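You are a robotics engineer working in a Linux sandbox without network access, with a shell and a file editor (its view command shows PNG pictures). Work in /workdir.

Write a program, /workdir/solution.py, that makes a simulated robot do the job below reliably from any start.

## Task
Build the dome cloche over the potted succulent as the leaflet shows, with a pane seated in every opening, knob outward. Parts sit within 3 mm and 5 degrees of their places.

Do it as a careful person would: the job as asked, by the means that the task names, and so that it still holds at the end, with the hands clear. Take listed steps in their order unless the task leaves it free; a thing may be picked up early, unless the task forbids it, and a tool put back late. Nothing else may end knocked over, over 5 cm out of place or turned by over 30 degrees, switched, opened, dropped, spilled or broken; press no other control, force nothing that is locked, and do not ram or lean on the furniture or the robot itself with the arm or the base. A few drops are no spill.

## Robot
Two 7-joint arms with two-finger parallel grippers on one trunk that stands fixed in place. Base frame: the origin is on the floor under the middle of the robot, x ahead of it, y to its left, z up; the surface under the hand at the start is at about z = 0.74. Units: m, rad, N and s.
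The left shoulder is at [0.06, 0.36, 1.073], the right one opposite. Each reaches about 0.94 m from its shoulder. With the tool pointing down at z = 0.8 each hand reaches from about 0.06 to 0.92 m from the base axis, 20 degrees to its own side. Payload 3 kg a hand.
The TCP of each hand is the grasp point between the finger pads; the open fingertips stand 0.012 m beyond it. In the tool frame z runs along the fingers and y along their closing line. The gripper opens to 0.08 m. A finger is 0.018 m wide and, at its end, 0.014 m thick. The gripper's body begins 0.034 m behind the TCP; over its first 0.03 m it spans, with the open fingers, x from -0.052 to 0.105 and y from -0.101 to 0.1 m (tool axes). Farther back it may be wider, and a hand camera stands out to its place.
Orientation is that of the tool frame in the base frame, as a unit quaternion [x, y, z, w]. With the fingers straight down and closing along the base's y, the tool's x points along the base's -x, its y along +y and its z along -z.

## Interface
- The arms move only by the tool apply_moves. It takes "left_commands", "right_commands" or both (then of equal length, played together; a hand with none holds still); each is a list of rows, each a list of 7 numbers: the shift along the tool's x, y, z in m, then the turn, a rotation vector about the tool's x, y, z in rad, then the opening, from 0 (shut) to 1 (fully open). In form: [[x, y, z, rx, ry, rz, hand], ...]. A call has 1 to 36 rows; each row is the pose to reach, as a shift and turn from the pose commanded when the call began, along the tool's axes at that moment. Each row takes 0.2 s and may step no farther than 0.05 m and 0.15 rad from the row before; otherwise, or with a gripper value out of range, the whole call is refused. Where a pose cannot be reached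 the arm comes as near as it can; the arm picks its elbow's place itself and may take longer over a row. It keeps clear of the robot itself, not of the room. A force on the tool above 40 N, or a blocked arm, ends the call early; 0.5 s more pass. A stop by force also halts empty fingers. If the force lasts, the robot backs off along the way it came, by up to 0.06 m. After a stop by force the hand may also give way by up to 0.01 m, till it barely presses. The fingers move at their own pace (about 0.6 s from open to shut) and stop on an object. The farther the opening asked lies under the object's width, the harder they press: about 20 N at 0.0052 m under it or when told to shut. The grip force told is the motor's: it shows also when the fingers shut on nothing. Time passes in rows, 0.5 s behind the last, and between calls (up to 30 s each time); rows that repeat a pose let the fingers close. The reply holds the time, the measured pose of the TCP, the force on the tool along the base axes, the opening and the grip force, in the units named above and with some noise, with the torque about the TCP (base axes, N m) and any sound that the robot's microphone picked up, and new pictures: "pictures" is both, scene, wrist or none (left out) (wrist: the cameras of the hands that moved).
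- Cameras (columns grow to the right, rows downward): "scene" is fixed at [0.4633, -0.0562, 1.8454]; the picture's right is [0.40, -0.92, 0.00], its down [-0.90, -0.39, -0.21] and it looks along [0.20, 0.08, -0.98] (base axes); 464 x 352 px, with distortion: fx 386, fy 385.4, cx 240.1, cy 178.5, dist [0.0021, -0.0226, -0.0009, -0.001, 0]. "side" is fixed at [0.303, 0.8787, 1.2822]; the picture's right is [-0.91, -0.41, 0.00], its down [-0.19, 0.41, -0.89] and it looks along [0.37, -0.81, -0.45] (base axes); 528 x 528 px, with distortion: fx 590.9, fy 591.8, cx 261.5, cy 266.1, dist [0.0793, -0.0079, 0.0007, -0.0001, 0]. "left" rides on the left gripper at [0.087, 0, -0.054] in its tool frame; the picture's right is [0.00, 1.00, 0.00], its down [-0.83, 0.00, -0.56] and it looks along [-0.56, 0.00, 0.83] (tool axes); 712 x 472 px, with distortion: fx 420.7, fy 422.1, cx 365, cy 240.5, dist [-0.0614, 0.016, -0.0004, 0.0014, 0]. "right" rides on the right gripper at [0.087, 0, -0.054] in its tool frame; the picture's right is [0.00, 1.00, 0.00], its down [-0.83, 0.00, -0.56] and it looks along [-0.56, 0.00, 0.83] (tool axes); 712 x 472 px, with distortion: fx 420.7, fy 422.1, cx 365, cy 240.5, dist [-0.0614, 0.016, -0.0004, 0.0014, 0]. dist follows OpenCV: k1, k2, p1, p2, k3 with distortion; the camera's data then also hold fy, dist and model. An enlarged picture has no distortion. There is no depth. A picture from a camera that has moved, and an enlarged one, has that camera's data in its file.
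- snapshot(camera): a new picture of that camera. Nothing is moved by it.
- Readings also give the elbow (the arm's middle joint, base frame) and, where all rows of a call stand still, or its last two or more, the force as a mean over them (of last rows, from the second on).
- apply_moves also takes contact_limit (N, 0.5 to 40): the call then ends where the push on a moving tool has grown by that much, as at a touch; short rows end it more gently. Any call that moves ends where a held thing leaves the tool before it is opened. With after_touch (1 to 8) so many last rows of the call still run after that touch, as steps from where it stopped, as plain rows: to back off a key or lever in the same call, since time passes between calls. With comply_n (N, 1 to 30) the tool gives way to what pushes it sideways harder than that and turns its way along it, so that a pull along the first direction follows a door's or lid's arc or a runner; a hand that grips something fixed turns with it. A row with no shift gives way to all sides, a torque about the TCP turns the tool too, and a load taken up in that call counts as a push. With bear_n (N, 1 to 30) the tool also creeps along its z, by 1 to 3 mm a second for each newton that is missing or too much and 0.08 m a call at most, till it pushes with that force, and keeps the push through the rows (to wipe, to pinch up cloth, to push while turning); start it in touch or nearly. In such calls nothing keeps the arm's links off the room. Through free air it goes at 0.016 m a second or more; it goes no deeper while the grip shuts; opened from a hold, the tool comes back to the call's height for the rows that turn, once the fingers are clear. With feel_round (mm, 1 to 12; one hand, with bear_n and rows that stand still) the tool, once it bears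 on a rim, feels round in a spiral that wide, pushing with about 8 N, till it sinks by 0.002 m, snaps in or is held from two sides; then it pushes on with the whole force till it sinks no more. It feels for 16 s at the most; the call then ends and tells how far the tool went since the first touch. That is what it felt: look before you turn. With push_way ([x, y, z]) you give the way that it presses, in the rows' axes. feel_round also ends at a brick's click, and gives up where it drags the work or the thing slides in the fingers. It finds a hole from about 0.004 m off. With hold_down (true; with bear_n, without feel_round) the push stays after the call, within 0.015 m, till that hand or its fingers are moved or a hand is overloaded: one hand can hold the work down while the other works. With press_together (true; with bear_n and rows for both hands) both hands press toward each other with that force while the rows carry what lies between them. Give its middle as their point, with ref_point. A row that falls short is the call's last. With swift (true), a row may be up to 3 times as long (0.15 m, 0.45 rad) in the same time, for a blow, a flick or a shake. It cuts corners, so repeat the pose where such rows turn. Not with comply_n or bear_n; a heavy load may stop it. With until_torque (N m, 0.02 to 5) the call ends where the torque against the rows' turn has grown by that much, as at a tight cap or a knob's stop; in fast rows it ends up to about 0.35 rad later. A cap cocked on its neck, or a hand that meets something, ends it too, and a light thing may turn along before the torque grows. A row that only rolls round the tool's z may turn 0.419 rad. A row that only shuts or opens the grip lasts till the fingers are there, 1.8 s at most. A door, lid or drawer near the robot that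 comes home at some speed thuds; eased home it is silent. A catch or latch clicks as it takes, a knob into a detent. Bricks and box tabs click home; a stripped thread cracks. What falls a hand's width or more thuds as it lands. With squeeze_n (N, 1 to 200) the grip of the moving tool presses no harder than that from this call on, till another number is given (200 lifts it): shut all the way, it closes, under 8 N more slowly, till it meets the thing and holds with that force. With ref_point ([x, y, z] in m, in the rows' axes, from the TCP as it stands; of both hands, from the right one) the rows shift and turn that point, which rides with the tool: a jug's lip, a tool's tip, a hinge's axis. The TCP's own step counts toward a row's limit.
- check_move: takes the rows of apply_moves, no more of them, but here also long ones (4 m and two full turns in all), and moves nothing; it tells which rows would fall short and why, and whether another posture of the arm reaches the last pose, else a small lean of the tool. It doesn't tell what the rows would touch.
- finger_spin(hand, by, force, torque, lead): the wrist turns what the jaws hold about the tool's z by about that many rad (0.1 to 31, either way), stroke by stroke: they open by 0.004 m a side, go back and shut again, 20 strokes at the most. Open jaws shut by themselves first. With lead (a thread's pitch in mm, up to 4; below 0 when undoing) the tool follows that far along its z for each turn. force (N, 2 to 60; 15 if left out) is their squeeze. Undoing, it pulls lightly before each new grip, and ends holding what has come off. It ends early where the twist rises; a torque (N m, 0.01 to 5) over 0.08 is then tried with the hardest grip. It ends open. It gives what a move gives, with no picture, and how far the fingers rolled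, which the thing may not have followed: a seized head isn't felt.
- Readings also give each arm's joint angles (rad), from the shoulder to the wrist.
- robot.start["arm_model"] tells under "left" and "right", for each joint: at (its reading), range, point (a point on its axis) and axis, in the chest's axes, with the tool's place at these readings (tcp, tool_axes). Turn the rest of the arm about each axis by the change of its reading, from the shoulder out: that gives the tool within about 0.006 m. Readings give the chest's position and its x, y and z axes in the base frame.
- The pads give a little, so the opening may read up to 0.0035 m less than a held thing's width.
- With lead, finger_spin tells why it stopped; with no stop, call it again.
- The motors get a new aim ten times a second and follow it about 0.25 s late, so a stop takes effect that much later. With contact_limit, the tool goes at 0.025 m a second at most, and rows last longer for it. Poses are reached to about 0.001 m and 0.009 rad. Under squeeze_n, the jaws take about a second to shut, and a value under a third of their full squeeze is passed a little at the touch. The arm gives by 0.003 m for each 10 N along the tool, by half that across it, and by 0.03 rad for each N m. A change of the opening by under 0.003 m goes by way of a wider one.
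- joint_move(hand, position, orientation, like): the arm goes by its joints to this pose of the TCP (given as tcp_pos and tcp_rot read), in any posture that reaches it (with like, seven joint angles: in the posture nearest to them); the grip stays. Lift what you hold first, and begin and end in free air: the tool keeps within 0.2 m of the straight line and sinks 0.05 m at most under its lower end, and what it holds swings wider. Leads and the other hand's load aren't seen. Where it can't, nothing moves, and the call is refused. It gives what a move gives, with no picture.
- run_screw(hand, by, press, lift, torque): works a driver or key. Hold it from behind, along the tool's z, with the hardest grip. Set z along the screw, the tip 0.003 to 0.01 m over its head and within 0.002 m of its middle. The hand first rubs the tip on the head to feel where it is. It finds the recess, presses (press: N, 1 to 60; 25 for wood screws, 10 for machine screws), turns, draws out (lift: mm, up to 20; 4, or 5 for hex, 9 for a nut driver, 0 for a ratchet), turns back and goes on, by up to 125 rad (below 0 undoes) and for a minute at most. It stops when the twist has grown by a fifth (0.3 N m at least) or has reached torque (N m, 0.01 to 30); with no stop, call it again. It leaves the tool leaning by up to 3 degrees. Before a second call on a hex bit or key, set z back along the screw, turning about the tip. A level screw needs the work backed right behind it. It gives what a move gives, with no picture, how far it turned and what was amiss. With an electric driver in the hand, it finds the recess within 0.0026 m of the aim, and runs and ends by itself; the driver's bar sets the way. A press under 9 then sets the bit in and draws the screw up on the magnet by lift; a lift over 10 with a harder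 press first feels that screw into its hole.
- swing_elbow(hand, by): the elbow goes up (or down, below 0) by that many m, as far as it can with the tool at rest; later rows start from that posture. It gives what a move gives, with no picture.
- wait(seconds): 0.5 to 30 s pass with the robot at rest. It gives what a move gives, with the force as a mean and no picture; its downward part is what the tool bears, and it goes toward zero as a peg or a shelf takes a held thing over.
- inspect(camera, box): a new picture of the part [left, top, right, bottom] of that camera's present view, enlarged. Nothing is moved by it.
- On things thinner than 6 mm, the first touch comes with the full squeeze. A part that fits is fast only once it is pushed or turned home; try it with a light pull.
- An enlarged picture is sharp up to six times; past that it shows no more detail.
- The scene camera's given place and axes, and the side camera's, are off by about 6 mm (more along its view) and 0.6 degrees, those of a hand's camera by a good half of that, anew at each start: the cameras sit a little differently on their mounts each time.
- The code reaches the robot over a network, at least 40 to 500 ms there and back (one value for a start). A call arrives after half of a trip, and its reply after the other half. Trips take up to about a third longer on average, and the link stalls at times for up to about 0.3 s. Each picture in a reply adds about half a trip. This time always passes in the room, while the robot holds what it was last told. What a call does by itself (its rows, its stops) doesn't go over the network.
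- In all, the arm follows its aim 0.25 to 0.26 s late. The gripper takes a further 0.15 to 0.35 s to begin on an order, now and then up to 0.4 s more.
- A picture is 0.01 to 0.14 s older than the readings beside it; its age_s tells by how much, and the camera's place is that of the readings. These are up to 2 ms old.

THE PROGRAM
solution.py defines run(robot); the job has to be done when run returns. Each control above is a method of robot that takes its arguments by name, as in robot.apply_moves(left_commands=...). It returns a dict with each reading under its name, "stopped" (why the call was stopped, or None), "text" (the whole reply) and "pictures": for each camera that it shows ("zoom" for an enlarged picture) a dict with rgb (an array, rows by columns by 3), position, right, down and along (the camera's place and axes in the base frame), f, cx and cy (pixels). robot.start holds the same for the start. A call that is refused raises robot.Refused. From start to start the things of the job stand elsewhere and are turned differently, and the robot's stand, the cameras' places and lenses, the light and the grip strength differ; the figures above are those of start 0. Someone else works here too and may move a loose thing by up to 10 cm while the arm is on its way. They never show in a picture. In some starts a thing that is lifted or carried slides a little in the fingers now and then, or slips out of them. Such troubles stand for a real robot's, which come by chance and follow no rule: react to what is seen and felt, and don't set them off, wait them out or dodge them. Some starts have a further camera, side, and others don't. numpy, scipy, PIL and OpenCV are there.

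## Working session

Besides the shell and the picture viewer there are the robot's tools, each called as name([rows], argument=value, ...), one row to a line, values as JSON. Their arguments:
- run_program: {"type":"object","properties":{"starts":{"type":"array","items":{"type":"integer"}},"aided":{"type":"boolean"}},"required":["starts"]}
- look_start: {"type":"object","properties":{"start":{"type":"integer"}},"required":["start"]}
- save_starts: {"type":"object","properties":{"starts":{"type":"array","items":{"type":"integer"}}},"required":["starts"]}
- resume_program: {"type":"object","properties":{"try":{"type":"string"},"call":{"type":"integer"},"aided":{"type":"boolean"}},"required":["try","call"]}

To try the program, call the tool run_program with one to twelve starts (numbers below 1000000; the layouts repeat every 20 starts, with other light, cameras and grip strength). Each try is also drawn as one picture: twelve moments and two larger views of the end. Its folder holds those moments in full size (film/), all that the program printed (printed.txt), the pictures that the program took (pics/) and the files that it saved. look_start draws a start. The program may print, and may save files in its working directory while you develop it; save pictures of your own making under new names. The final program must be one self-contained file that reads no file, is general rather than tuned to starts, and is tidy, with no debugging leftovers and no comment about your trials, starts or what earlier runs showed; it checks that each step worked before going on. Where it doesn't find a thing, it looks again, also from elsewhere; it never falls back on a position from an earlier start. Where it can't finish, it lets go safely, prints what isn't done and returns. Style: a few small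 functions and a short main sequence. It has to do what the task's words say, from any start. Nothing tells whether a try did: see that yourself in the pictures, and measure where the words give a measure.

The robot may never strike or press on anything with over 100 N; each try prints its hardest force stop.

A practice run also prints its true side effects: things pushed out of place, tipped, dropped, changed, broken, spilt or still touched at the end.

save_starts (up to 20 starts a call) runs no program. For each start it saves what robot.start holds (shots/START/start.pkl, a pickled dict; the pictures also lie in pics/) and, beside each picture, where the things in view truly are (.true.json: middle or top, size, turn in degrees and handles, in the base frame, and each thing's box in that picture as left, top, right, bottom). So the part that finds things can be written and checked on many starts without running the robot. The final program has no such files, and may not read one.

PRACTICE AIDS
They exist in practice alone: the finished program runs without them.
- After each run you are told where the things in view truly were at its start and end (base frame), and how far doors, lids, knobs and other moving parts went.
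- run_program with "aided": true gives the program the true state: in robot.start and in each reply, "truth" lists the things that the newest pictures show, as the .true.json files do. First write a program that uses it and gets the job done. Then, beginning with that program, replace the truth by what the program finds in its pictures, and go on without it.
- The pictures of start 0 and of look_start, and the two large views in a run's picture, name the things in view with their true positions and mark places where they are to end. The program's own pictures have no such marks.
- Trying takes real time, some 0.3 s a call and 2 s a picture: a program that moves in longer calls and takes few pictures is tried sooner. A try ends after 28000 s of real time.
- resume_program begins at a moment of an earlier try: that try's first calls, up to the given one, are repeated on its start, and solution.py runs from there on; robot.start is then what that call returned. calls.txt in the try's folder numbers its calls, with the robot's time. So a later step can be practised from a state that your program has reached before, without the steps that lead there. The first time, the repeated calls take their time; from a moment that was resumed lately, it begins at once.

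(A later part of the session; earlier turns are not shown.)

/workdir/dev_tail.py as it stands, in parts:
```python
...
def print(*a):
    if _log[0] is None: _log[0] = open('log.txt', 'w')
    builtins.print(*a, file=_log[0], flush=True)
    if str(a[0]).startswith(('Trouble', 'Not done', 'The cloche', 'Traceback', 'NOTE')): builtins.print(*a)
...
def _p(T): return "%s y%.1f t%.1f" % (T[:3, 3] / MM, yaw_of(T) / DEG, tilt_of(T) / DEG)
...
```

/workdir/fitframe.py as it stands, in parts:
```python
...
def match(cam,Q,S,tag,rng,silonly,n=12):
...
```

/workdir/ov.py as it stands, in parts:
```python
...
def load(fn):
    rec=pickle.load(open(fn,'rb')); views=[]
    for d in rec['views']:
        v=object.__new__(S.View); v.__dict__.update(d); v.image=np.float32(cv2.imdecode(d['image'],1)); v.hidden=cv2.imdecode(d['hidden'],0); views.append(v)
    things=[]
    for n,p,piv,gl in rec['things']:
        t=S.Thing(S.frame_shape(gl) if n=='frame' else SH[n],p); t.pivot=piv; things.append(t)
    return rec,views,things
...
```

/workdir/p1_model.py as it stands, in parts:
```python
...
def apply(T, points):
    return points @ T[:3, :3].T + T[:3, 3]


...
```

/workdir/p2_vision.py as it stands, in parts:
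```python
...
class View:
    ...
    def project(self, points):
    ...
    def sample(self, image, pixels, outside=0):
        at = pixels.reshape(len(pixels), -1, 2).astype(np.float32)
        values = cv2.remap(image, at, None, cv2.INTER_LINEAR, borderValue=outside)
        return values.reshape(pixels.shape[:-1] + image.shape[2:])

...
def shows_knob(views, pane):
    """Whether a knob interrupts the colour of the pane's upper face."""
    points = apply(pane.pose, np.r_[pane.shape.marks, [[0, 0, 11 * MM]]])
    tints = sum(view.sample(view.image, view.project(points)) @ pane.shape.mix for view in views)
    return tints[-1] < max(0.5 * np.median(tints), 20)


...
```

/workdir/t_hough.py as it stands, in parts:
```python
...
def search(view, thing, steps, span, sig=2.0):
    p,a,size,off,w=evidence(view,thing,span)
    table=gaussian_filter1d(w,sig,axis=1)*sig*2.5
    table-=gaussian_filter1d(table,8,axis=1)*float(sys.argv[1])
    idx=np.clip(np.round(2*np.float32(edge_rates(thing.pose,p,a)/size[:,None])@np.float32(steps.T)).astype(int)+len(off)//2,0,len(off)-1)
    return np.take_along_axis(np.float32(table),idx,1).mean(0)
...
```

```bash
cd /workdir && for s in 12 13; do echo "=== $s"; grep -B2 "fell short" runs/016_start$s/log.txt | cut -c1-420 | head -16; done; echo; grep -B12 -A12 "pot or the deck" runs/016_start7/log.txt | cut -c1-200; for s in 2 5 7 9 12 13 14 15; do echo "=== $s"; grep -E "DROPPED|MADE" runs/016_start$s/log.txt | grep -v "^t" | cut -c1-200 | head -12; done
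```

```text
=== 12
  LOC 12 pot ok s0.78 [ 874.2 -103.9  747.1] y6.0 t0.0 moved [ 0.6  1.3 -0.9] [ 0. -0.  6.] (find<place_pot)
t45 r move<travel<pick n9 [ 834.2 -108.9  838.9] y-165.1 t29.8 e[-4.2 -5.5  2.4] op64.4/0 F[0.2 0.3 0.4] M0.04 q[ 0.   1.   0.4  1.4 -0.8  0.4 -2.6] 
Trouble: the right arm fell short
--
t353 r move<travel<look n7 [ 611.8 -288.8  872. ] y-170.2 t25.0 e[-1.1 -2.6 -0.8] op39.8/0 F[ 0.1 -0.6 -0.3] M0.01 q[-0.9  0.6  0.9  2.3 -1.4  0.3 -2.1] 
t355 r move<travel<look n7 [ 562.9 -301.   842.7] y-169.5 t54.6 e[8.4 0.9 4.5] op39.8/0 F[ 0.9 -1.  -0.2] M0.05 q[-1.4  1.1  1.2  2.5 -2.9  0.7 -1.3] right hand out of reach, approached as far as the arm can: row 5 (row 5: joint 5 at its end (1 is at the shoulder); short by 0.011 m and 0.087 rad)
Trouble: the right arm fell short
--
t416 r move<travel<look n7 [ 614.5 -291.1  870.1] y-170.0 t25.2 e[0.1 0.1 1.8] op40.1/0 F[ 0.1 -0.2 -0.6] M0.04 q[-1.   0.6  1.   2.3 -1.5  0.3 -2.1] 
t418 r move<travel<look n7 [ 561.4 -300.7  844.1] y-169.6 t56.6 e[8.9 0.3 2.6] op40.1/0 F[-0.2  0.3 -0.4] M0.02 q[-1.7  1.7  1.2  2.6 -2.9  0.9 -2. ] right hand out of reach, approached as far as the arm can: row 5 (row 5: joint 2, 5 at its end (1 is at the shoulder); short by 0.006 m and 0.052 rad)
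Trouble: the right arm fell short
--
t480 r move<travel<look n7 [ 612.6 -291.3  870.3] y-169.8 t25.4 e[-1.  -0.1  1.1] op40.1/0 F[-0.9 -0.2 -0.1] M0.05 q[-0.9  0.5  0.9  2.3 -1.4  0.3 -2.1] 
t482 r move<travel<look n7 [ 563.  -299.   843.4] y-169.8 t54.5 e[ 9.5 -1.1  5.1] op40.1/0 F[-1.1  0.2 -0.6] M0.04 q[-1.4  1.   1.2  2.5 -2.9  0.7 -1.3] right hand out of reach, approached as far as the arm can: row 5 (row 5: joint 5 at its end (1 is at the shoulder); short by 0.01 m and 0.087 rad)
Trouble: the right arm fell short
--
=== 13
  LOC 63 five NO s0.31 [ 634.  -116.3  748. ] y-18.5 t0.0 moved [ 0. -0.  0.] [ 0.  0. -0.] (strays<supply)
t261 r move<travel<look n10 [626.4  20.  877.9] y-170.2 t24.8 e[ 5.9  2.4 -4.1] op40.0/0 F[0.6 1.1 0. ] M0.02 q[ 0.8  0.6 -0.2  2.  -0.3  0.2 -2.4] 
Trouble: the right arm fell short
--
t576 r move<travel<look n8 [ 657.3 -277.7  869.7] y-170.0 t24.5 e[-0.1 -1.8  2.2] op40.0/0 F[-0.1  0.2  0.3] M0.05 q[ 0.3  0.4 -0.1  2.3  0.6  0.  -3.6] 
t581 r move<travel<look n7 [ 604.5 -289.8  841. ] y-169.9 t57.6 e[6.1 0.9 4. ] op40.0/0 F[ 0.  -0.3  0.1] M0.01 q[-1.4  1.4  1.2  2.4 -2.9  0.8 -1.6] right hand out of reach, approached as far as the arm can: row 5 (row 5: joint 5 at its end (1 is at the shoulder); short by 0.005 m and 0.052 rad)
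Trouble: the right arm fell short
--
  LOC 236 six- NO s0.00 [707.6 107.8 829.4] y-163.7 t37.4 moved [-0. -0. -0.] [-0. -0.  0.] (pane_in<glaze)
t1080 r move<travel<look n11 [ 752.8 -175.5 1063.8] y174.8 t25.3 e[-1.  -5.6  5.1] op40.2/0 F[ 0.5 -0.1 -0.5] M0.07 q[-0.8  1.   1.4  1.7 -1.3  1.2 -2.1] 
Trouble: the right arm fell short

t45 r move<travel<park n8 [ 619.8 -240.3  949.4] y150.0 t0.1 e[-0.   0.4  0.6] op80.1/0 F[ 0.2 -0.2  0.4] M0.02 q[-0.2  0.2  0.5  2.1 -0.2  0.8 -2.3] 
t48 l move<travel<draw_deck n11 [810.  144.3 842.5] y-20.0 t0.3 e[-1.1 -0.1  2.5] op0.1/32 F[-0.4 -0.2 -0.7] M0.06 q[ 0.3  1.1  0.   1.  -0.   1.1 -0.1] 
  LOC 10 deck ok s0.99 [808.7 144.9 740. ] y18.8 t0.0 moved [-0.2  0.1 -0. ] [ 0. -0. -0.] (draw_deck<place_pot)
t50 l move<draw_deck<place_pot n4 [808.3 145.1 785. ] y-20.0 t0.3 e[ 0.5  0.1 -0. ] op0.1/32 F[ 0.5  0.1 -0.9] M0.05 q[ 0.3  1.2  0.   1.  -0.   1.  -0.1] 
t53 l press<draw_deck<place_pot n14 [808.3 144.8 770.7] y-20.1 t0.4 e[ 0.4 -0.2 -0.7] op0.1/32 F[ 0.5 -0.5  0.2] M0.04 q[ 0.3  1.2  0.   1.  -0.   1.  -0.1] 
t56 l move<draw_deck<place_pot n11 [775.9 128.1 774.2] y-19.9 t0.0 e[-0.4 -1.9 -4.2] op0.1/32 F[-5.5 -1.3  7.3] M0.05 q[ 0.3  1.   0.   1.2 -0.   0.9 -0. ] 
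t57 l move<draw_deck<place_pot n3 [776.8 131.  841.3] y-19.8 t0.1 e[-0.3  1.1  3.7] op0.1/32 F[0.2 0.4 0.7] M0.02 q[ 0.3  0.9  0.   1.3 -0.   1.  -0. ] 
t59 l move<travel<look n9 [ 710.5  251.7 1067.4] y0.0 t19.9 e[ 0.   1.7 -0.8] op0.1/32 F[-0.3  0.4  0.1] M0.03 q[ 0.2  0.6 -0.   1.1  0.1  1.7  0.1] 
  LOC 11 deck ok s0.99 [802.2 143.1 740.5] y18.6 t0.0 moved [3.  2.2 0.5] [-0.  -0.   0.6] (find<find_deck)
t62 l move<travel<look n9 [783.1 159.1 899.3] y-40.0 t10.2 e[-1.3  0.   0.2] op0.1/32 F[ 0.   0.4 -0.3] M0.01 q[ 0.3  1.   0.1  0.9 -0.1  1.4 -0.4] 
  LOC 12 deck ok s1.00 [803.1 143.1 740. ] y18.7 t0.0 moved [ 0.9 -0.2  0. ] [-0.  -0.   0.1] (find_deck<draw_deck)
t65 l move<travel<park n9 [617.  420.2 948.6] y-45.2 t0.2 e[ 2.3 -2.   1.4] op0.1/32 F[-0.3  0.   1. ] M0.02 q[-0.1  0.2 -0.   2.2  0.   0.8 -0.9] 
Trouble: the pot or the deck is out of reach
t68 l move<travel<look n11 [ 711.8  248.6 1066.6] y0.2 t19.8 e[-1.5 -1.4 -0.5] op0.1/33 F[ 0.9 -0.1 -0.5] M0.03 q[0.1 0.6 0.  1.1 0.1 1.7 0.2] 
  LOC 13 deck ok s0.99 [802.6 143.2 740.7] y18.6 t0.0 moved [3.4 2.2 0.7] [-0.  -0.   0.6] (find<find_deck)
t71 l move<travel<look n9 [782.  161.2 900. ] y-39.8 t10.2 e[ 1.2  0.6 -0. ] op0.1/32 F[-0.1 -0.1  0.1] M0.02 q[ 0.2  1.   0.1  1.  -0.1  1.4 -0.4] 
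  LOC 14 deck ok s0.99 [803.1 143.1 740. ] y18.6 t0.0 moved [ 0.5 -0.2 -0. ] [-0. -0.  0.] (find_deck<place_pot)
t74 l move<travel<park n9 [621.1 420.6 949.2] y-45.3 t0.2 e[-0.4  1.2  0.8] op0.1/32 F[ 0.4 -1.   0.2] M0.05 q[-0.2  0.2  0.1  2.1 -0.   0.8 -0.9] 
t76 r move<travel<look n9 [ 752.3 -179.4 1069.7] y175.1 t25.0 e[ 1.3 -1.7 -0.3] op80.1/0 F[0.2 1.2 0.8] M0.04 q[-0.1  0.4  0.5  1.8 -0.5  0.7 -2.5] 
t78 r move<travel<look n8 [833.4 -75.8 893.8] y-169.9 t25.1 e[-0.9 -0.3  0.6] op80.1/0 F[ 0.2  0.1 -0.1] M0.04 q[ 0.1  1.   0.4  1.3 -0.7  0.6 -2.6] 
t81 r move<travel<look n7 [774.4 -86.3 861.6] y-170.2 t59.9 e[ 0.4 -0.2 -1.1] op80.1/0 F[0.2 0.6 0.9] M0.02 q[ 1.1  1.3 -1.1  1.7 -0.4 -0.6 -1.8] 
  MADE 15 pot s0.79 [858.3 -76.1 748.4] y-115.5 t4.6 truth ([0.856, -0.075, 0.776], 0)
t86 r move<travel<park n14 [ 619.8 -240.3  950. ] y149.9 t0.1 e[-0.   0.4  0. ] op80.1/0 F[ 0.4 -1.2 -0.8] M0.02 q[ 0.2  0.2  0.   2.1 -0.   0.8 -2.4] 
t89 l move<travel<draw_deck n11 [802.5 143.4 845.3] y-20.0 t0.1 e[ 0.7  0.1 -0.3] op0.1/32 F[-0.6 -0.1 -0.3] M0.02 q[ 0.2  1.   0.1  1.1 -0.1  1.  -0. ] 
  LOC 16 deck ok s1.00 [803.2 143.3 740. ] y18.6 t0.0 moved [0.1 0.1 0. ] [-0.  -0.  -0.1] (draw_deck<place_pot)
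=== 2
  DROPPED six-sided pane [648.6 -24.8 817.2] y176.1 t9.5
  MADE 99 six- s0.93 [650.1 -28.7 747.4] y-122.4 t9.9 truth ([0.638, -0.099, 0.757], 0)
  DROPPED six-sided pane [634.2 -75.5 774. ] y177.8 t0.3
=== 5
  DROPPED five-sided pane [640.7  91.9 802.7] y175.7 t49.2
  MADE 67 five s1.00 [648.4  65.9 750. ] y-173.2 t18.7 truth ([0.647, 0.062, 0.758], 18)
  DROPPED five-sided pane [652.3 132.2 807.5] y176.5 t63.5
  MADE 98 five s0.91 [619.9 129.8 747.9] y-114.3 t16.3 truth ([0.618, 0.127, 0.756], 15)
  DROPPED six-sided pane [ 787.1 -164.   775.2] y-168.5 t0.1
  DROPPED six-sided pane [ 787.5 -162.2  773.8] y-168.4 t0.1
=== 7
  MADE 15 pot s0.79 [858.3 -76.1 748.4] y-115.5 t4.6 truth ([0.856, -0.075, 0.776], 0)
  DROPPED five-sided pane [664.2 139.  807.2] y175.0 t63.6
  DROPPED six-sided pane [685.6 106.  851.4] y178.7 t32.6
=== 9
  DROPPED five-sided pane [644.3 132.6 807.6] y177.7 t63.3
  DROPPED six-sided pane [642.9 -51.3 808.6] y176.0 t4.9
  DROPPED six-sided pane [653.4   3.2 823.7] y175.4 t14.0
  MADE 143 six- s0.81 [644.4 -40.3 748.5] y-64.2 t10.6 truth ([0.672, -0.001, 0.755], 9)
  MADE 146 six- s0.98 [ 717.4 -397.5  743.3] y78.7 t4.2 truth ([0.716, -0.397, 0.752], 4)
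  MADE 147 six- None truth ([0.749, 0.189, 0.837], 37)
  MADE 148 six- s0.98 [ 717.6 -397.3  743.1] y139.0 t3.4 truth ([0.716, -0.397, 0.752], 4)
  MADE 150 six- s0.89 [ 757.3 -417.9  741.8] y-92.7 t1.6 truth ([0.757, -0.418, 0.749], 0)
  MADE 165 six- s0.98 [ 717.6 -397.3  742.9] y18.9 t4.1 truth ([0.716, -0.397, 0.752], 4)
  MADE 166 six- None truth ([0.75, 0.19, 0.837], 37)
  MADE 167 six- s0.99 [ 717.5 -396.9  743.1] y-101.0 t3.6 truth ([0.716, -0.397, 0.752], 4)
  MADE 168 six- s0.95 [ 757.5 -418.   741.2] y-93.0 t1.3 truth ([0.757, -0.418, 0.749], 0)
=== 12
  MADE 15 pot s0.86 [ 875.3 -105.5  747.7] y40.1 t3.0 truth ([0.874, -0.106, 0.776], 0)
  DROPPED five-sided pane [622.  -38.4 781.4] y177.9 t14.1
  MADE 45 five s0.99 [611.2 -50.5 746.9] y27.4 t15.0 truth ([0.611, -0.051, 0.756], 14)
  DROPPED five-sided pane [646.3 129.4 806.8] y175.5 t63.5
  MADE 77 five s0.80 [ 726.1 -155.7  749.2] y-52.5 t1.7 truth ([0.726, -0.159, 0.757], 0)
  MADE 78 five None truth ([0.717, -0.099, 0.757], 0)
  MADE 82 five s0.90 [ 725.8 -156.   748.5] y19.9 t1.1 truth ([0.726, -0.159, 0.757], 0)
  MADE 83 five None truth ([0.717, -0.099, 0.757], 0)
  MADE 85 five s0.94 [ 725.5 -155.8  748.7] y-124.4 t2.2 truth ([0.726, -0.159, 0.757], 0)
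  MADE 92 five s0.80 [ 725.9 -155.6  748.8] y-124.7 t1.8 truth ([0.726, -0.159, 0.757], 0)
  MADE 93 five None truth ([0.717, -0.099, 0.757], 0)
  MADE 97 five s0.81 [ 725.9 -155.7  748.9] y-124.6 t1.5 truth ([0.726, -0.159, 0.757], 0)
=== 13
  DROPPED five-sided pane [659.6  98.4 795. ] y175.4 t63.4
  DROPPED five-sided pane [629.4  58.4 803.1] y178.4 t49.0
  MADE 73 five s0.91 [642.3  31.1 750.6] y35.9 t19.0 truth ([0.64, 0.027, 0.759], 18)
  DROPPED six-sided pane [689.2 132.9 849.4] y174.2 t37.5
  MADE 142 six- s1.00 [ 712.  -271.4  748.7] y-52.4 t0.7 truth ([0.712, -0.271, 0.757], 0)
  MADE 143 six- s1.00 [619.4 -56.8 748.4] y70.2 t12.1 truth ([0.619, -0.055, 0.757], 11)
  MADE 147 six- s0.86 [ 637.  -283.9  747.6] y-6.5 t3.7 truth ([0.712, -0.271, 0.757], 0)
  DROPPED six-sided pane [634.  -77.6 774.9] y174.4 t0.3
  MADE 172 six- s1.00 [ 636.9 -283.8  748.4] y-66.0 t0.2 truth ([0.712, -0.271, 0.757], 0)
=== 14
  DROPPED five-sided pane [642.9  91.3 806.1] y172.5 t49.3
  MADE 75 five s0.91 [643.6  66.6 750.3] y114.4 t18.8 truth ([0.642, 0.064, 0.758], 18)
  DROPPED five-sided pane [ 655.  -124.6  769.3] y165.8 t0.1
=== 15
  DROPPED five-sided pane [637.3 -16.1 786.6] y177.9 t21.2
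  MADE 41 five s0.96 [638.6 -35.7 748. ] y-108.9 t15.5 truth ([0.639, -0.036, 0.757], 14)
  DROPPED five-sided pane [651.7 128.1 806.9] y178.6 t63.5
  MADE 77 five s1.00 [621.5  95.5 747.8] y141.8 t16.5 truth ([0.618, 0.092, 0.756], 16)
  DROPPED six-sided pane [634.2 -73.6 776.2] y176.0 t0.1
  MADE 143 six- s1.00 [644.5 -93.4 748.9] y63.1 t0.2 truth ([0.644, -0.093, 0.757], 0)
  MADE 146 six- s1.00 [644.6 -93.4 748.7] y-56.8 t0.4 truth ([0.644, -0.093, 0.757], 0)
  MADE 150 six- s1.00 [644.4 -93.4 748.7] y123.1 t1.4 truth ([0.644, -0.093, 0.757], 0)
  MADE 153 six- s1.00 [631.4 -48.6 750.7] y-117.6 t15.7 truth ([0.631, -0.046, 0.759], 15)
  DROPPED six-sided pane [ 709.3 -276.3  774.8] y-177.1 t0.2
```

```bash
cd /workdir && grep -h "draw_deck<" runs/013_start5/log.txt runs/016_start5/log.txt runs/016_start7/log.txt | grep -v "LOC\|travel" | cut -c1-330; sed -n '/MOUNT 1[01]/,/fell short/p' runs/016_start12/log.txt | cut -c1-200; grep -n -A14 -m1 "MADE 45" runs/016_start12/log.txt | cut -c1-250
```

```text
t49 l move<draw_deck<place_pot n4 [804.2 135.4 784.9] y-19.8 t0.5 e[-1.7 -0.5  0.1] op0.1/31 F[0.4 0.1 0.8] M0.01 q[ 0.3  1.1  0.   1.  -0.   1.  -0. ] 
t52 l press<draw_deck<place_pot n13 [803.3 136.9 769. ] y-19.8 t0.3 e[-0.3  0.6  1. ] op0.1/31 F[-0.3  0.  -0.3] M0.02 q[ 0.3  1.2  0.   1.  -0.   1.  -0. ] 
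t56 l move<draw_deck<place_pot n11 [763.  125.3 774.4] y-20.2 t0.0 e[ 4.7 -2.5 -4.4] op14.2/0 F[-0.1 -0.8  0.6] M0.04 q[ 0.3  1.   0.   1.3 -0.1  0.8 -0. ] stops so far: 1, the hardest at 40 N | stopped in row 11 (left hand): the force on the tool passed its limit at 40 N (the readings are from after the stop)
t83 l move<draw_deck<place_pot n4 [798.8 136.6 785.1] y-20.1 t0.0 e[-0.8  2.2 -0.1] op0.2/31 F[-0.1 -0.8 -0.2] M0.05 q[ 0.2  1.1  0.1  1.1 -0.1  1.  -0. ] stops so far: 1, the hardest at 40 N
t86 l press<draw_deck<place_pot n13 [797.4 133.5 770.4] y-19.6 t0.1 e[-0.6 -1.1 -0.4] op0.2/31 F[-0.2 -0.5 -0.2] M0.02 q[ 0.2  1.1  0.1  1.  -0.1  1.  -0. ] stops so far: 1, the hardest at 40 N
t89 l move<draw_deck<place_pot n10 [768.4 125.6 770.4] y-20.0 t0.3 e[-0.3 -0.3 -0.4] op0.2/31 F[ 0.6 -0.1 -0.1] M0.03 q[ 0.3  1.   0.1  1.2 -0.1  0.9  0. ] stops so far: 1, the hardest at 40 N
t90 l move<draw_deck<place_pot n3 [769.  126.5 845.6] y-20.0 t0.5 e[-0.5  0.7 -0.6] op0.2/31 F[-0.2 -0.2  0.2] M0.04 q[ 0.2  0.9  0.1  1.3 -0.1  0.9  0. ] stops so far: 1, the hardest at 40 N
t54 l move<draw_deck<place_pot n5 [802.  138.2 785.2] y-20.0 t0.2 e[ 1.7  1.4 -0.2] op0.0/31 F[ 0.5  0.1 -0.1] M0.04 q[ 0.3  1.1  0.   1.  -0.   1.  -0. ] 
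t58 l press<draw_deck<place_pot n14 [804.8 135.6 770.1] y-20.0 t0.1 e[-1.8 -0.1 -0.1] op0.0/32 F[-0.8  0.1  0.3] M0.06 q[ 0.3  1.2  0.   1.  -0.   1.  -0. ] 
t61 l move<draw_deck<place_pot n11 [767.  125.9 769.7] y-20.0 t0.4 e[ 1.1 -0.5  0.3] op0.0/31 F[ 1.1 -0.3  0. ] M0.04 q[ 0.3  1.   0.   1.3 -0.   0.9 -0. ] 
t62 l move<draw_deck<place_pot n3 [768.7 125.4 843.1] y-20.0 t0.1 e[-0.6 -0.4  1.9] op0.0/30 F[ 0.7 -0.1  0.1] M0.02 q[ 0.3  0.9  0.1  1.3 -0.   0.9 -0. ] 
t50 l move<draw_deck<place_pot n4 [808.3 145.1 785. ] y-20.0 t0.3 e[ 0.5  0.1 -0. ] op0.1/32 F[ 0.5  0.1 -0.9] M0.05 q[ 0.3  1.2  0.   1.  -0.   1.  -0.1] 
t53 l press<draw_deck<place_pot n14 [808.3 144.8 770.7] y-20.1 t0.4 e[ 0.4 -0.2 -0.7] op0.1/32 F[ 0.5 -0.5  0.2] M0.04 q[ 0.3  1.2  0.   1.  -0.   1.  -0.1] 
t56 l move<draw_deck<place_pot n11 [775.9 128.1 774.2] y-19.9 t0.0 e[-0.4 -1.9 -4.2] op0.1/32 F[-5.5 -1.3  7.3] M0.05 q[ 0.3  1.   0.   1.2 -0.   0.9 -0. ] 
t57 l move<draw_deck<place_pot n3 [776.8 131.  841.3] y-19.8 t0.1 e[-0.3  1.1  3.7] op0.1/32 F[0.2 0.4 0.7] M0.02 q[ 0.3  0.9  0.   1.3 -0.   1.  -0. ] 
t90 l move<draw_deck<place_pot n5 [803.6 143.6 784.9] y-20.0 t0.2 e[-0.3  0.4  0.1] op0.1/33 F[-0.6 -0.1  0. ] M0.02 q[ 0.3  1.1  0.1  1.  -0.1  1.  -0. ] 
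t94 l press<draw_deck<place_pot n14 [804.1 143.  769.7] y-20.0 t0.5 e[-0.9  0.1  0.3] op0.1/32 F[-0.3  0.4  0.4] M0.03 q[ 0.3  1.2  0.   1.  -0.1  1.  -0. ] 
t96 l move<draw_deck<place_pot n10 [776.3 130.  770.1] y-19.9 t0.2 e[-0.1  0.  -0.1] op0.1/33 F[-0.1 -0.5 -0.2] M0.02 q[ 0.3  1.1  0.1  1.2 -0.1  0.9 -0. ] 
t98 l move<draw_deck<place_pot n3 [776.  129.3 844.9] y-19.9 t0.2 e[-0.1 -0.7  0.1] op0.1/32 F[ 0.5 -0.1  1. ] M0.05 q[ 0.3  0.9  0.1  1.3 -0.1  1.  -0. ] 
  MOUNT 11 [-2.2 -3.  11.8] [ 5.2 -0.2  0.2] [ 636.9 -195.2  748. ] y12.1 t0.0 [0.93, 0.89, 1.0, 1.0, 0.98, 0.99]
t43 r move<travel<look n8 [ 754.9 -182.6 1071.4] y174.8 t24.7 e[ 4.6  1.3 -0.6] op80.0/0 F[ 0.2  0.2 -0.3] M0.02 q[-0.1  0.4  0.5  1.7 -0.5  0.7 -2.5] 
  LOC 12 pot ok s0.78 [ 874.2 -103.9  747.1] y6.0 t0.0 moved [ 0.6  1.3 -0.9] [ 0. -0.  6.] (find<place_pot)
t45 r move<travel<pick n9 [ 834.2 -108.9  838.9] y-165.1 t29.8 e[-4.2 -5.5  2.4] op64.4/0 F[0.2 0.3 0.4] M0.04 q[ 0.   1.   0.4  1.4 -0.8  0.4 -2.6] 
Trouble: the right arm fell short
120:  MADE 45 five s0.99 [611.2 -50.5 746.9] y27.4 t15.0 truth ([0.611, -0.051, 0.756], 14)
121-t200 r move<travel<pick n21 [608.5 -41.5 839.7] y102.2 t5.1 e[ 2.   0.6 -0. ] op31.7/0 F[-0.8 -0.6 -0.8] M0.02 q[ 0.3  0.6  0.3  1.9 -0.4  0.8 -1. ] 
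122-  LOC 46 five ok s1.00 [611.2 -49.8 747. ] y27.4 t14.7 moved [0.3 0.6 0.2] [ 0.3 -0.1 -0. ] (pick<set_right)
123-t202 r move<pick<set_right n3 [609.3 -40.5 789.4] y102.3 t4.7 e[-2.7 -0.2  0.1] op31.7/0 F[0.4 0.3 0.4] M0.08 q[ 0.3  0.7  0.2  1.8 -0.4  0.7 -1. ] 
124-t204 r press<pick<set_right n7 [610.6 -46.8 764.3] y102.6 t4.7 e[ 1.6 -0.1  0.7] op31.7/0 F[ 0.1  0.2 -0.7] M0.04 q[ 0.3  0.8  0.2  1.8 -0.4  0.6 -1. ] 
125-t205 r grip<pick<set_right n2 [610.6 -46.8 764.4] y102.6 t4.7 e[ 0.  -0.  -0.1] op12.7/25 F[-0.1 -0.8  0.8] M0.02 q[ 0.3  0.8  0.2  1.8 -0.4  0.6 -1. ] 
126-t207 r move<put_down<set_right n5 [608.2 -47.2 812.9] y102.6 t4.7 e[1.  2.4 1.5] op12.7/25 F[-0.2  0.1  0. ] M0.04 q[ 0.3  0.6  0.3  1.9 -0.4  0.7 -1. ] 
127-t210 r move<travel<put_down n15 [ 763.3 -416.8  796.2] y179.7 t10.1 e[ 2.7 -1.5 -3.7] op12.7/25 F[ 0.1 -0.8 -1.2] M0.02 q[-0.4  1.   0.5  1.3 -0.5  1.1 -3. ] 
128-t217 r press<put_down<set_right n36 [ 758.6 -419.2  758.6] y-179.9 t10.3 e[-2.2  0.9 -4.3] op12.9/25 F[-0.1 -0.9 -0.4] M0.03 q[-0.4  1.1  0.5  1.3 -0.5  1.1 -3. ] stopped in row 33 (right hand): TOUCH
129-t219 r release<put_down<set_right n2 [ 759.  -419.6  758.3] y-179.8 t10.0 e[0.4 0.4 0.2] op22.6/0 F[ 0.2  0.8 -0.1] M0.02 q[-0.4  1.1  0.5  1.3 -0.5  1.1 -3. ] 
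130-t221 r move<release<put_down n7 [ 771.9 -419.1  832. ] y-179.8 t10.0 e[-0.1 -0.6  0.2] op22.6/0 F[-0.4 -0.6  0.2] M0.03 q[-0.4  1.   0.5  1.2 -0.4  1.2 -3. ] 
131-t223 r move<travel<look n11 [ 750.5 -181.3 1069.8] y174.8 t24.7 e[-0.1  0.4 -1.1] op22.6/0 F[-0.1 -0.2 -0.2] M0.04 q[-0.3  0.4  0.6  1.8 -0.6  0.7 -2.4] 
132-  LOC 47 five ok s1.00 [ 759.5 -416.9  742.3] y33.0 t0.0 moved [-2.4 -2.2 -5.7] [ 0.  -0.  -0.4] (strays<supply)
133-  LOC 48 five ok s1.00 [ 795.6 -283.1  748.2] y25.4 t0.0 moved [0.6 0.2 0.2] [ 0.  -0.   0.2] (strays<supply)
134-  LOC 49 five ok s1.00 [ 874.1 -193.8  748.4] y12.1 t0.0 moved [0.1 0.1 0.4] [-0.   0.  -0.3] (strays<supply)
```

View /workdir/runs/016_start12/film.png

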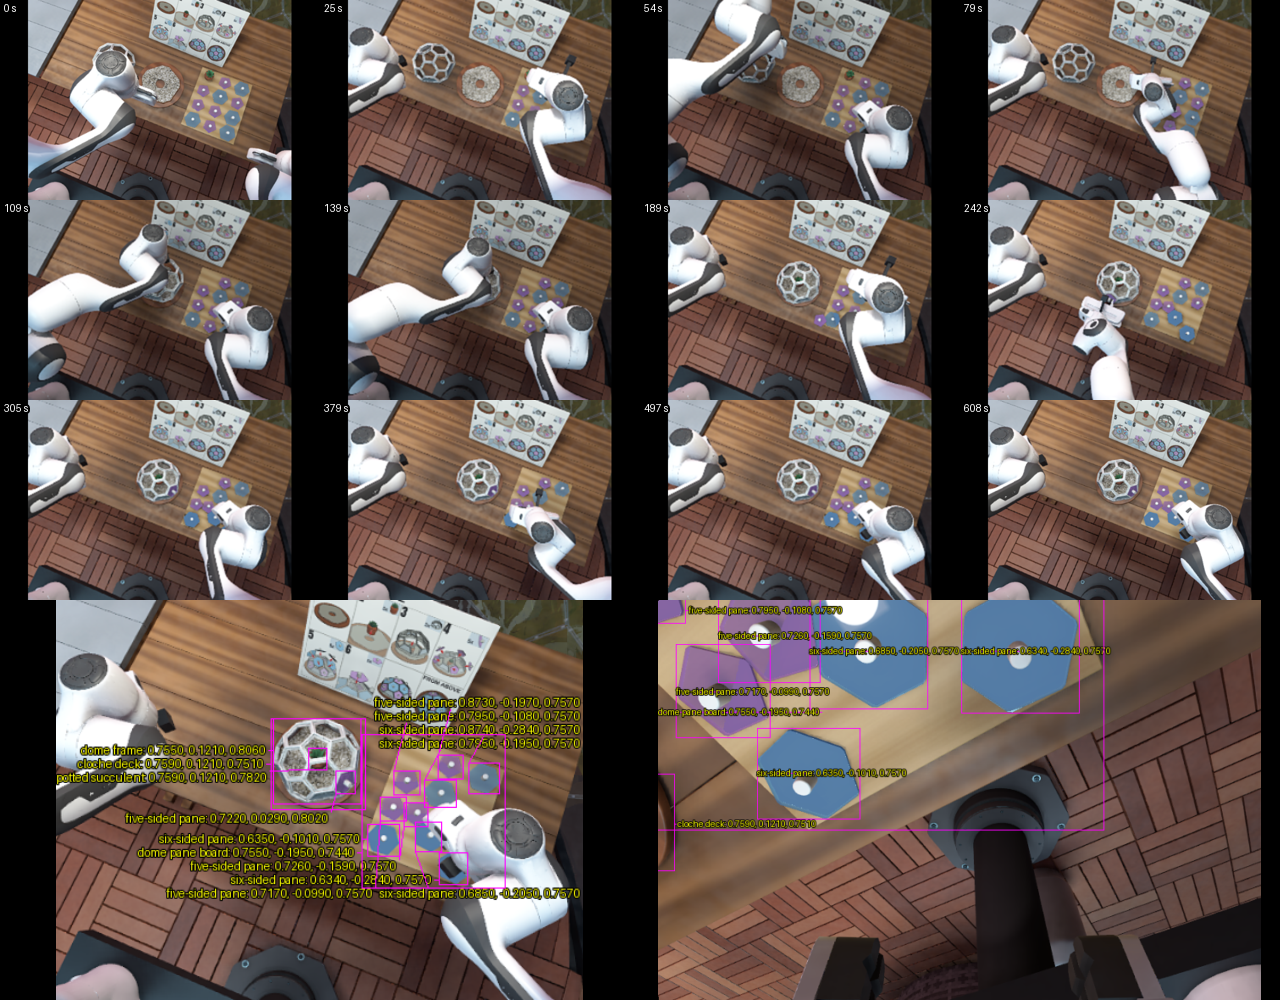

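```bash
cd /workdir && awk '/MADE 153/{f=1} f' runs/016_start15/log.txt | grep -E "LOC|Trouble|DROP|ERR" | grep -v "s1.00.*strays\|s0.9.*strays" | cut -c1-190 | head -60; grep -B6 "met something" runs/016_start14/log.txt | cut -c1-220
```

```text
  LOC 154 six- ok s1.00 [631.2 -48.4 750.1] y-117.7 t15.4 moved [-0.2 -0.3 -0.4] [-0.2  0.2 -0.1] (pick<set_right)
  LOC 165 six- ok s1.00 [ 759.8 -417.3  739.7] y150.2 t0.2 moved [ 1.6  0.  -0.9] [0.1 0.2 0.2] (pick<glaze)
  LOC 166 six- ok s1.00 [689.3 128.9 848.6] y175.4 t37.2 moved [-0.7  0.7 -0.2] [-0.2 -0.  -0.2] (measure<insert)
  LOC 167 fram ok s0.81 [765.  124.9 753.6] y-76.7 t0.2 moved [-0.  -0.2 -0.3] [ 0.1 -0.1 -0. ] (measure<insert)
  ERR [ 0.1  2.3 24.9] [ 0.6 -0.3  0.2]
  LOC 168 six- ok s0.97 [704.3 130.6 829.5] y175.2 t38.2 moved [ 0.2  0.  -0. ] [-0.   0.6 -0. ] (measure<insert)
  LOC 169 fram ok s0.82 [765.2 125.  753.7] y-76.7 t0.2 moved [-0.   0.2  0.1] [ 0. -0. -0.] (measure<insert)
  ERR [ 0.  -0.5  0.8] [ 0.1  0.6 -0.1]
  LOC 170 six- ok s1.00 [703.8 130.5 828.5] y175.3 t37.8 moved [ 1.1  0.1 -0.5] [ 0.  -0.4  0.1] (glaze<attempt)
  LOC 171 fram ok s0.75 [764.7 125.1 754. ] y-76.3 t0.0 moved [-0.1 -0.4 -0. ] [-0.  -0.   0.3] (pick<turn_deck)
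  LOC 172 fram ok s0.73 [763.5 124.2 754. ] y-146.0 t0.0 moved [ 1.7 -0.1 -0. ] [-0.   0.   1.6] (turn_deck<glaze)
  LOC 177 six- ok s1.00 [643.5 -93.4 747.8] y-177.4 t0.3 moved [ 1.3 -0.6  0.5] [-0.   0.3  0.1] (pick<glaze)
  LOC 178 six- ok s1.00 [688.3 126.5 848.5] y177.8 t37.2 moved [0.1 0.  0.2] [-0.1 -0.2 -0.1] (measure<insert)
  LOC 179 fram ok s0.76 [764.5 123.7 753.8] y-146.3 t0.1 moved [-0.6  0.9 -0.1] [ 0.1  0.  -0.3] (measure<insert)
  ERR [ 0.7  0.5 25. ] [-0.  -0.3  0.1]
  LOC 180 six- ok s0.93 [703.5 126.1 829.3] y177.8 t38.4 moved [-0.5 -0.1 -0. ] [0.  0.7 0. ] (measure<insert)
  LOC 181 fram ok s0.79 [764.6 123.7 753.4] y-146.4 t0.2 moved [-0.1  0.1 -0.4] [ 0.1  0.1 -0. ] (measure<insert)
  ERR [-0.   0.3  0.9] [0.  0.8 0.1]
  LOC 182 six- ok s1.00 [703.1 126.2 828.3] y177.6 t37.6 moved [ 0.9 -0.  -0.6] [-0.  -0.7 -0.1] (glaze<attempt)
  LOC 183 fram ok s0.75 [764.2 124.  754. ] y-146.0 t0.0 moved [ 0.2 -0.4 -0. ] [ 0.  -0.   0.4] (pick<turn_deck)
  LOC 184 fram ok s0.70 [763.2 121.3 754. ] y136.4 t0.0 moved [-1.  4. -0.] [ 0.  0. -4.] (turn_deck<glaze)
  LOC 188 six- ok s1.00 [ 709.4 -276.5  747.8] y-177.0 t0.2 moved [ 1.5 -0.5  0.9] [-0.1  0.2  0. ] (pick<glaze)
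  DROPPED six-sided pane [ 709.3 -276.3  774.8] y-177.1 t0.2
Trouble: (simulated) the six-sided pane slipped out
  LOC 189 fram NO s0.45 [763.2 121.3 754. ] y136.4 t0.0 moved [-0.  0.  0.] [0. 0. 0.] (find_dome<glaze)
  LOC 190 fram NO s0.45 [770. 116. 754.] y136.4 t0.0 moved [0. 0. 0.] [0. 0. 0.] (find_dome<glaze)
  LOC 191 fram NO s0.21 [770.  74. 754.] y136.4 t0.0 moved [0. 0. 0.] [0. 0. 0.] (find_dome<glaze)
  LOC 192 fram ok s0.63 [770.5 121.7 754. ] y155.1 t0.0 moved [-5.  -5.4 -0. ] [-0.   0.  18.7] (find_dome<glaze)
  LOC 193 fram NO s0.33 [770.5 121.7 754. ] y155.1 t0.0 moved [0. 0. 0.] [0. 0. 0.] (pick<turn_deck)
Trouble: the frame is not where it was
  LOC 194 fram NO s0.49 [770.5 121.7 754. ] y155.1 t0.0 moved [0. 0. 0.] [0. 0. 0.] (find_dome<glaze)
  LOC 195 fram NO s0.48 [770. 116. 754.] y155.1 t0.0 moved [ 0. -0.  0.] [0. 0. 0.] (find_dome<glaze)
  LOC 196 fram NO s0.21 [770.  74. 754.] y155.1 t0.0 moved [ 0. -0.  0.] [0. 0. 0.] (find_dome<glaze)
  LOC 197 fram ok s0.69 [774.2 130.9 754. ] y171.5 t0.0 moved [ 0.5 -9.9 -0. ] [ 0.  -0.  16.4] (find_dome<glaze)
  LOC 198 fram NO s0.28 [774.2 130.9 754. ] y171.5 t0.0 moved [0. 0. 0.] [0. 0. 0.] (pick<turn_deck)
Trouble: the frame is not where it was
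  LOC 199 fram NO s0.46 [774.2 130.9 754. ] y171.5 t0.0 moved [0. 0. 0.] [0. 0. 0.] (find_dome<glaze)
  LOC 200 fram NO s0.46 [764. 128. 754.] y171.5 t0.0 moved [0. 0. 0.] [0. 0. 0.] (find_dome<glaze)
  LOC 201 fram NO s0.21 [770.  74. 754.] y171.5 t0.0 moved [0. 0. 0.] [0. 0. 0.] (find_dome<glaze)
  LOC 202 fram ok s0.62 [774.3 131.4 754. ] y172.2 t0.0 moved [ 0.  -0.6  0. ] [-0.   0.   0.7] (find_dome<glaze)
  LOC 203 fram NO s0.26 [774.3 131.4 754. ] y172.2 t0.0 moved [0. 0. 0.] [0. 0. 0.] (pick<turn_deck)
Trouble: the frame is not where it was
  LOC 204 fram NO s0.48 [774.3 131.4 754. ] y172.2 t0.0 moved [0. 0. 0.] [0. 0. 0.] (find_dome<glaze)
  LOC 205 fram NO s0.48 [764. 122. 754.] y172.2 t0.0 moved [-0.  0.  0.] [0. 0. 0.] (find_dome<glaze)
  LOC 206 fram NO s0.19 [752.  80. 754.] y172.2 t0.0 moved [0. 0. 0.] [0. 0. 0.] (find_dome<glaze)
  LOC 207 fram ok s0.69 [774.2 130.5 754. ] y171.4 t0.0 moved [-0.  1.  0.] [-0.   0.  -0.8] (find_dome<glaze)
  LOC 208 fram NO s0.25 [774.2 130.5 754. ] y171.4 t0.0 moved [-0.  0.  0.] [ 0.  0. -0.] (pick<turn_deck)
Trouble: the frame is not where it was
  LOC 209 fram NO s0.46 [774.2 130.5 754. ] y171.4 t0.0 moved [-0.  0.  0.] [ 0.  0. -0.] (find_dome<glaze)
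  LOC 210 fram NO s0.46 [764. 128. 754.] y171.4 t0.0 moved [ 0. -0.  0.] [ 0.  0. -0.] (find_dome<glaze)
  LOC 211 fram NO s0.21 [770.  74. 754.] y171.4 t0.0 moved [-0.  0.  0.] [ 0.  0. -0.] (find_dome<glaze)
  LOC 212 fram NO s0.38 [774.2 130.5 754. ] y171.4 t0.0 moved [-0.  0.  0.] [ 0.  0. -0.] (find_dome<glaze)
  LOC 213 fram ok s0.51 [764.2 121.1 754. ] y136.4 t0.0 moved [ 8.5 10.8 -0. ] [ -0.  -0. -35.] (find_dome<glaze)
  LOC 214 fram ok s0.77 [764.1 120.6 754. ] y136.2 t0.0 moved [-0.2  0.5 -0. ] [-0.  -0.  -0.2] (pane_in<glaze)
  LOC 215 six- NO s0.00 [704.3 128.8 829.4] y172.2 t37.4 moved [ 0. -0. -0.] [-0.  0. -0.] (pane_in<glaze)
  LOC 222 six- NO s0.00 [ 711.5 -277.2  749.4] y-177.3 t0.0 moved [ 0. -0.  0.] [ 0. -0.  0.] (pick<glaze)
Trouble: the six-sided pane is not where it was
t684 l move<travel<park n10 [620.9 417.  951.9] y-45.1 t0.2 e[-2.8 -1.5 -1.9] op23.0/0 F[-0.4  0.   0.6] M0.02 q[-0.3  0.2  0.2  2.1 -0.1  0.8 -0.8] 
t686 r move<travel<look n9 [ 754.8 -183.1 1068.5] y175.2 t25.1 e[3.4 1.8 2. ] op23.1/0 F[-0.1  0.1 -0.6] M0.04 q[ 1.2  0.6 -1.1  1.7  0.5  0.7 -3.1] 
t689 r move<travel<pick n9 [ 846.9 -284.2  838. ] y175.6 t15.3 e[-1.3  1.   1.6] op30.9/0 F[-0.4 -1.3 -0.5] M0.02 q[ 0.6  1.1 -0.7  1.3  0.8  0.8 -3.3] 
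  LOC 163 six- ok s1.00 [ 867.1 -284.5  748.3] y175.8 t0.2 moved [ 0.  -0.2 -1.2] [-0.2 -0.  -0. ] (pick<glaze)
t690 r move<pick<glaze n3 [ 860.6 -286.9  792.8] y175.6 t14.8 e[ 0.9  2.8 -2.6] op30.9/0 F[ 0.8 -0.6  0.5] M0.02 q[ 0.5  1.2 -0.7  1.1  0.8  0.8 -3.3] 
t693 r press<pick<glaze n7 [ 865.3 -279.7  765.9] y176.1 t14.7 e[-2.  -4.7 -0.5] op30.9/0 F[-0.5 -0.1  0. ] M0.05 q[ 0.5  1.3 -0.6  1.1  0.8  0.8 -3.3] 
Trouble: the fingers met something on the way to the six-sided pane
```

```bash
cd /workdir
cat > t_knob.py <<'EOF'
import glob; from ov import *
np.set_printoptions(precision=1, suppress=True, linewidth=200)
out=[]
for fn in sorted(glob.glob('runs/01[056]_start*/fit*.pkl')):
    rec=pickle.load(open(fn,'rb'))
    if 'pane' not in rec['things'][0][0] or not rec.get('who','').startswith(('find','strays')) or rec['score'][0]<.5: continue
    rec,(v,),(t,)=load(fn); t.pose=rec['after'][0]
    points = S.apply(t.pose, np.r_[t.shape.marks, [[0, 0, 11e-3],[0,0,17e-3]]])
    ti=v.sample(v.image, v.project(points)) @ t.shape.mix
    out.append((ti[-2]/max(np.median(ti),1),ti[-1]/max(np.median(ti),1),np.median(ti),S.shows_knob([v],t),fn[5:],t.shape.name[:4],rec['score'][0],S._p(t.pose)))
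print(len(out), sum(not o[3] for o in out))
for o in [o for o in out if not o[3]][:40]: print('%.2f %.2f %.0f %s %s %s %.2f %s'%o)
print('---')
for o in sorted([o for o in out if o[3] and o[2]>30],reverse=True)[:6]: print('%.2f %.2f %.0f %s %s %s %.2f %s'%o)
EOF
python3 t_knob.py; grep -B8 -m1 "missed" runs/016_start7/log.txt | cut -c1-200
```

```text
994 18
1.25 1.28 44 False 010_start6/fit053.pkl five 0.51 [734.1  54.1 753.1] y-35.2 t0.0
22.81 10.88 -11 False 016_start12/fit081.pkl five 0.50 [1000.2  212.8  748. ] y-4.5 t0.0
20.00 8.64 -12 False 016_start12/fit096.pkl five 0.52 [1000.6  212.8  748. ] y-8.0 t0.0
1.01 1.01 58 False 016_start7/fit122.pkl six- 1.00 [579.7  94.9 751.7] y13.7 t0.0
1.00 1.00 56 False 016_start7/fit127.pkl six- 1.00 [579.2  94.6 751.5] y13.6 t0.0
0.99 1.01 60 False 016_start7/fit142.pkl six- 1.00 [579.4  94.9 751.8] y13.7 t0.0
1.00 1.00 63 False 016_start7/fit156.pkl six- 1.00 [579.4  94.9 751.6] y13.4 t0.0
1.00 1.01 59 False 016_start7/fit167.pkl six- 1.00 [579.4  94.7 751.6] y13.5 t0.0
0.99 0.99 57 False 016_start7/fit173.pkl six- 1.00 [579.   94.4 751.4] y14.0 t0.0
1.00 1.00 56 False 016_start7/fit175.pkl six- 1.00 [579.   93.8 751.8] y14.4 t0.0
1.00 1.00 63 False 016_start7/fit181.pkl six- 1.00 [579.9  94.  751.5] y14.6 t0.0
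1.00 1.01 63 False 016_start7/fit183.pkl six- 1.00 [579.7  94.2 751.8] y14.3 t0.0
0.99 1.00 59 False 016_start7/fit189.pkl six- 1.00 [581.   96.4 751.8] y18.1 t0.0
1.01 1.01 63 False 016_start7/fit191.pkl six- 1.00 [580.9  96.5 751.6] y17.9 t0.0
0.98 1.02 62 False 016_start7/fit197.pkl six- 1.00 [581.   96.3 751.7] y18.1 t0.0
1.05 1.01 63 False 016_start7/fit199.pkl six- 1.00 [581.2  96.7 751.7] y17.9 t0.0
1.00 1.00 59 False 016_start7/fit205.pkl six- 1.00 [583.6  99.6 751.8] y17.1 t0.0
0.98 1.02 58 False 016_start7/fit207.pkl six- 1.00 [583.6 100.  751.6] y17.0 t0.0
---
0.14 0.11 34 True 010_start8/fit007.pkl five 1.00 [ 718.1 -198.4  758.8] y17.9 t0.0
0.12 0.08 41 True 010_start6/fit108.pkl six- 1.00 [ 724.7 -277.6  750. ] y8.1 t0.0
0.11 0.05 33 True 010_start6/fit057.pkl five 1.00 [ 881.  -186.   747.8] y13.1 t0.0
0.10 0.17 33 True 010_start6/fit028.pkl five 1.00 [ 643.5 -190.3  748.2] y13.0 t0.0
0.10 0.01 31 True 010_start11/fit007.pkl five 1.00 [ 717.1 -192.9  748.2] y17.9 t0.0
0.09 0.07 33 True 016_start13/fit003.pkl five 1.00 [ 712.3 -195.5  749.6] y18.2 t0.0
  LOC 166 fram ok s0.73 [776.6 131.  754. ] y67.6 t0.0 moved [ 1.1 -0.1  0. ] [-0.   0.   0.2] (turn_deck<glaze)
t672 l move<travel<park n9 [619.6 420.  950.9] y-45.0 t0.1 e[ 0.3 -0.3 -0.9] op22.0/0 F[-0.2 -0.4 -0.5] M0.04 q[-0.3  0.2  0.2  2.1 -0.1  0.8 -0.9] 
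t675 r move<travel<look n9 [ 750.6 -180.8 1069.3] y175.1 t25.3 e[-0.3 -0.1 -0.6] op22.9/0 F[0.7 0.3 0.7] M0.05 q[ 1.1  0.5 -0.9  1.8  0.4  0.7 -3. ] 
t678 r move<travel<pick n12 [579.5  95.6 842.9] y145.7 t0.5 e[-0.5 -0.8  0.7] op30.9/0 F[0.1 0.3 0.4] M0.01 q[ 1.3  0.9 -0.7  1.6  0.6  0.9 -2.2] 
  LOC 169 six- ok s1.00 [580.6  96.  754.4] y133.6 t0.2 moved [ 0.1 -1.8  2.8] [ 0.1 -0.2  0.1] (pick<glaze)
t679 r move<pick<glaze n3 [580.7  96.1 795.8] y145.7 t0.2 e[ 0.2 -0.2  0.2] op30.9/0 F[-0.1  0.3  0.1] M0.02 q[ 1.2  0.9 -0.6  1.6  0.7  0.9 -2.2] 
t681 r press<pick<glaze n6 [579.9  96.4 771.3] y145.7 t0.2 e[-0.6  0.  -0.3] op30.9/0 F[-0.1 -0.3  1.2] M0.02 q[ 1.2  1.  -0.6  1.5  0.7  0.8 -2.2] 
t682 r grip<pick<glaze n2 [579.9  96.4 771.3] y145.7 t0.2 e[ 0. -0.  0.] op0.1/32 F[-1.2 -0.7 -0.6] M0.03 q[ 1.2  1.  -0.6  1.5  0.7  0.8 -2.2] 
Trouble: the fingers missed the six-sided pane
```

```bash
cd /workdir && python3 - <<'EOF'
import glob,re,numpy as np
np.set_printoptions(precision=1,suppress=True,linewidth=220)
for fn in sorted(glob.glob('runs/010_start*/printed.txt'))[:6]+sorted(glob.glob('runs/016_start*/log.txt')):
    for h in 'r':
        q=np.array([[float(x) for x in re.search(r'q\[([^\]]*)\]',l).group(1).split()] for l in open(fn) if re.match(r't\d+ %s move<travel<park'%h,l)])
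        print(fn[5:16],h,q[:,2])
q=np.array([[float(x) for x in re.search(r'q\[([^\]]*)\]',l).group(1).split()] for fn in glob.glob('runs/016_start*/log.txt') for l in open(fn) if re.match(r't\d+ l move<travel<park',l)])
print(q.min(0),q.max(0),np.median(q,0))
EOF
cat >> t_knob.py <<'EOF'
s=np.array([o[6] for o in out if o[3]]); print([(t,int((s<t).sum())) for t in (.6,.7,.8,.85,.9,.95)])
EOF
python3 t_knob.py | tail -1
```

```text
010_start1/ r [ 0.4  0.  -0.5 -0.8 -1.1 -1.  -1.  -1.1 -1.1 -1.2 -1.1 -0.7]
010_start10 r [ 0.4  0.1 -0.4 -0.8 -1.1 -1.  -1.1 -1.1 -1.  -1.1 -1.2 -1.2]
010_start11 r [ 0.3 -0.2 -0.6 -1.  -1.1 -1.  -1.1 -1.1 -1.  -1.1 -1.2 -0.8]
010_start12 r [ 0.4  0.  -0.4 -0.8 -1.1 -1.1 -0.6 -0.6 -0.6 -0.5 -0.5]
010_start2/ r [ 0.5  0.4 -0.  -0.5 -0.9 -0.9 -0.9 -0.3 -0.1 -0.1 -0.   0. ]
010_start3/ r [ 0.4 -0.1 -0.5 -0.9 -0.9 -1.  -1.1 -1.1 -1.1 -1.3 -1.3 -1. ]
016_start12 r [ 0.5  0.4  0.4  0.2 -0.3  1.4  1.7  1.4  1.5  1.4]
016_start13 r [ 0.3 -0.2 -0.1 -0.6 -0.3 -1.  -1.1 -1.2 -1.1 -1.2  1.6  1.6  1.5  1.6  1.6  1.6  1.6  1.5  1.5  1.5  1.5  1.4]
016_start14 r [ 0.4 -0.1 -0.5 -0.9 -1.1 -0.5 -0.7 -1.  -1.  -1.1 -1.2 -1.2 -1.2 -1.2 -0.8]
016_start15 r [ 0.4  0.3  0.9  0.7  0.7  0.3 -0.1 -0.5 -0.5  1.2  1.   1.1  1. ]
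016_start2/ r [ 0.4  0.  -0.5 -0.8 -1.1 -1.  -1.   1.   0.8  0.7  0.7  0.5 -0.1 -0. ]
016_start5/ r [ 0.5  0.4  0.  -0.4 -0.8 -0.9 -1.1 -1.1 -1.  -1.1 -1.1 -0.8 -0.8 -0.6 -0.7 -1.2 -0.7]
016_start7/ r [ 0.5  0.  -0.1 -0.5 -0.9 -0.8 -1.  -0.9 -0.9 -1.  -1.  -0.9 -1.  -1.  -0.9 -0.8 -0.7 -0.6 -0.4]
016_start9/ r [ 0.3 -0.1 -0.5 -0.9 -0.7 -1.  -1.  -1.1 -1.1 -1.1 -1.   1.5  1.5  1.6  1.6  1.7  1.6  1.6]
[-0.4  0.2 -0.4  2.1 -0.1  0.8 -1. ] [ 0.3  0.2  0.3  2.2  0.1  0.8 -0.8] [-0.1  0.2  0.   2.1  0.   0.8 -0.9]
[(0.6, 4), (0.7, 6), (0.8, 6), (0.85, 6), (0.9, 6), (0.95, 18)]
```

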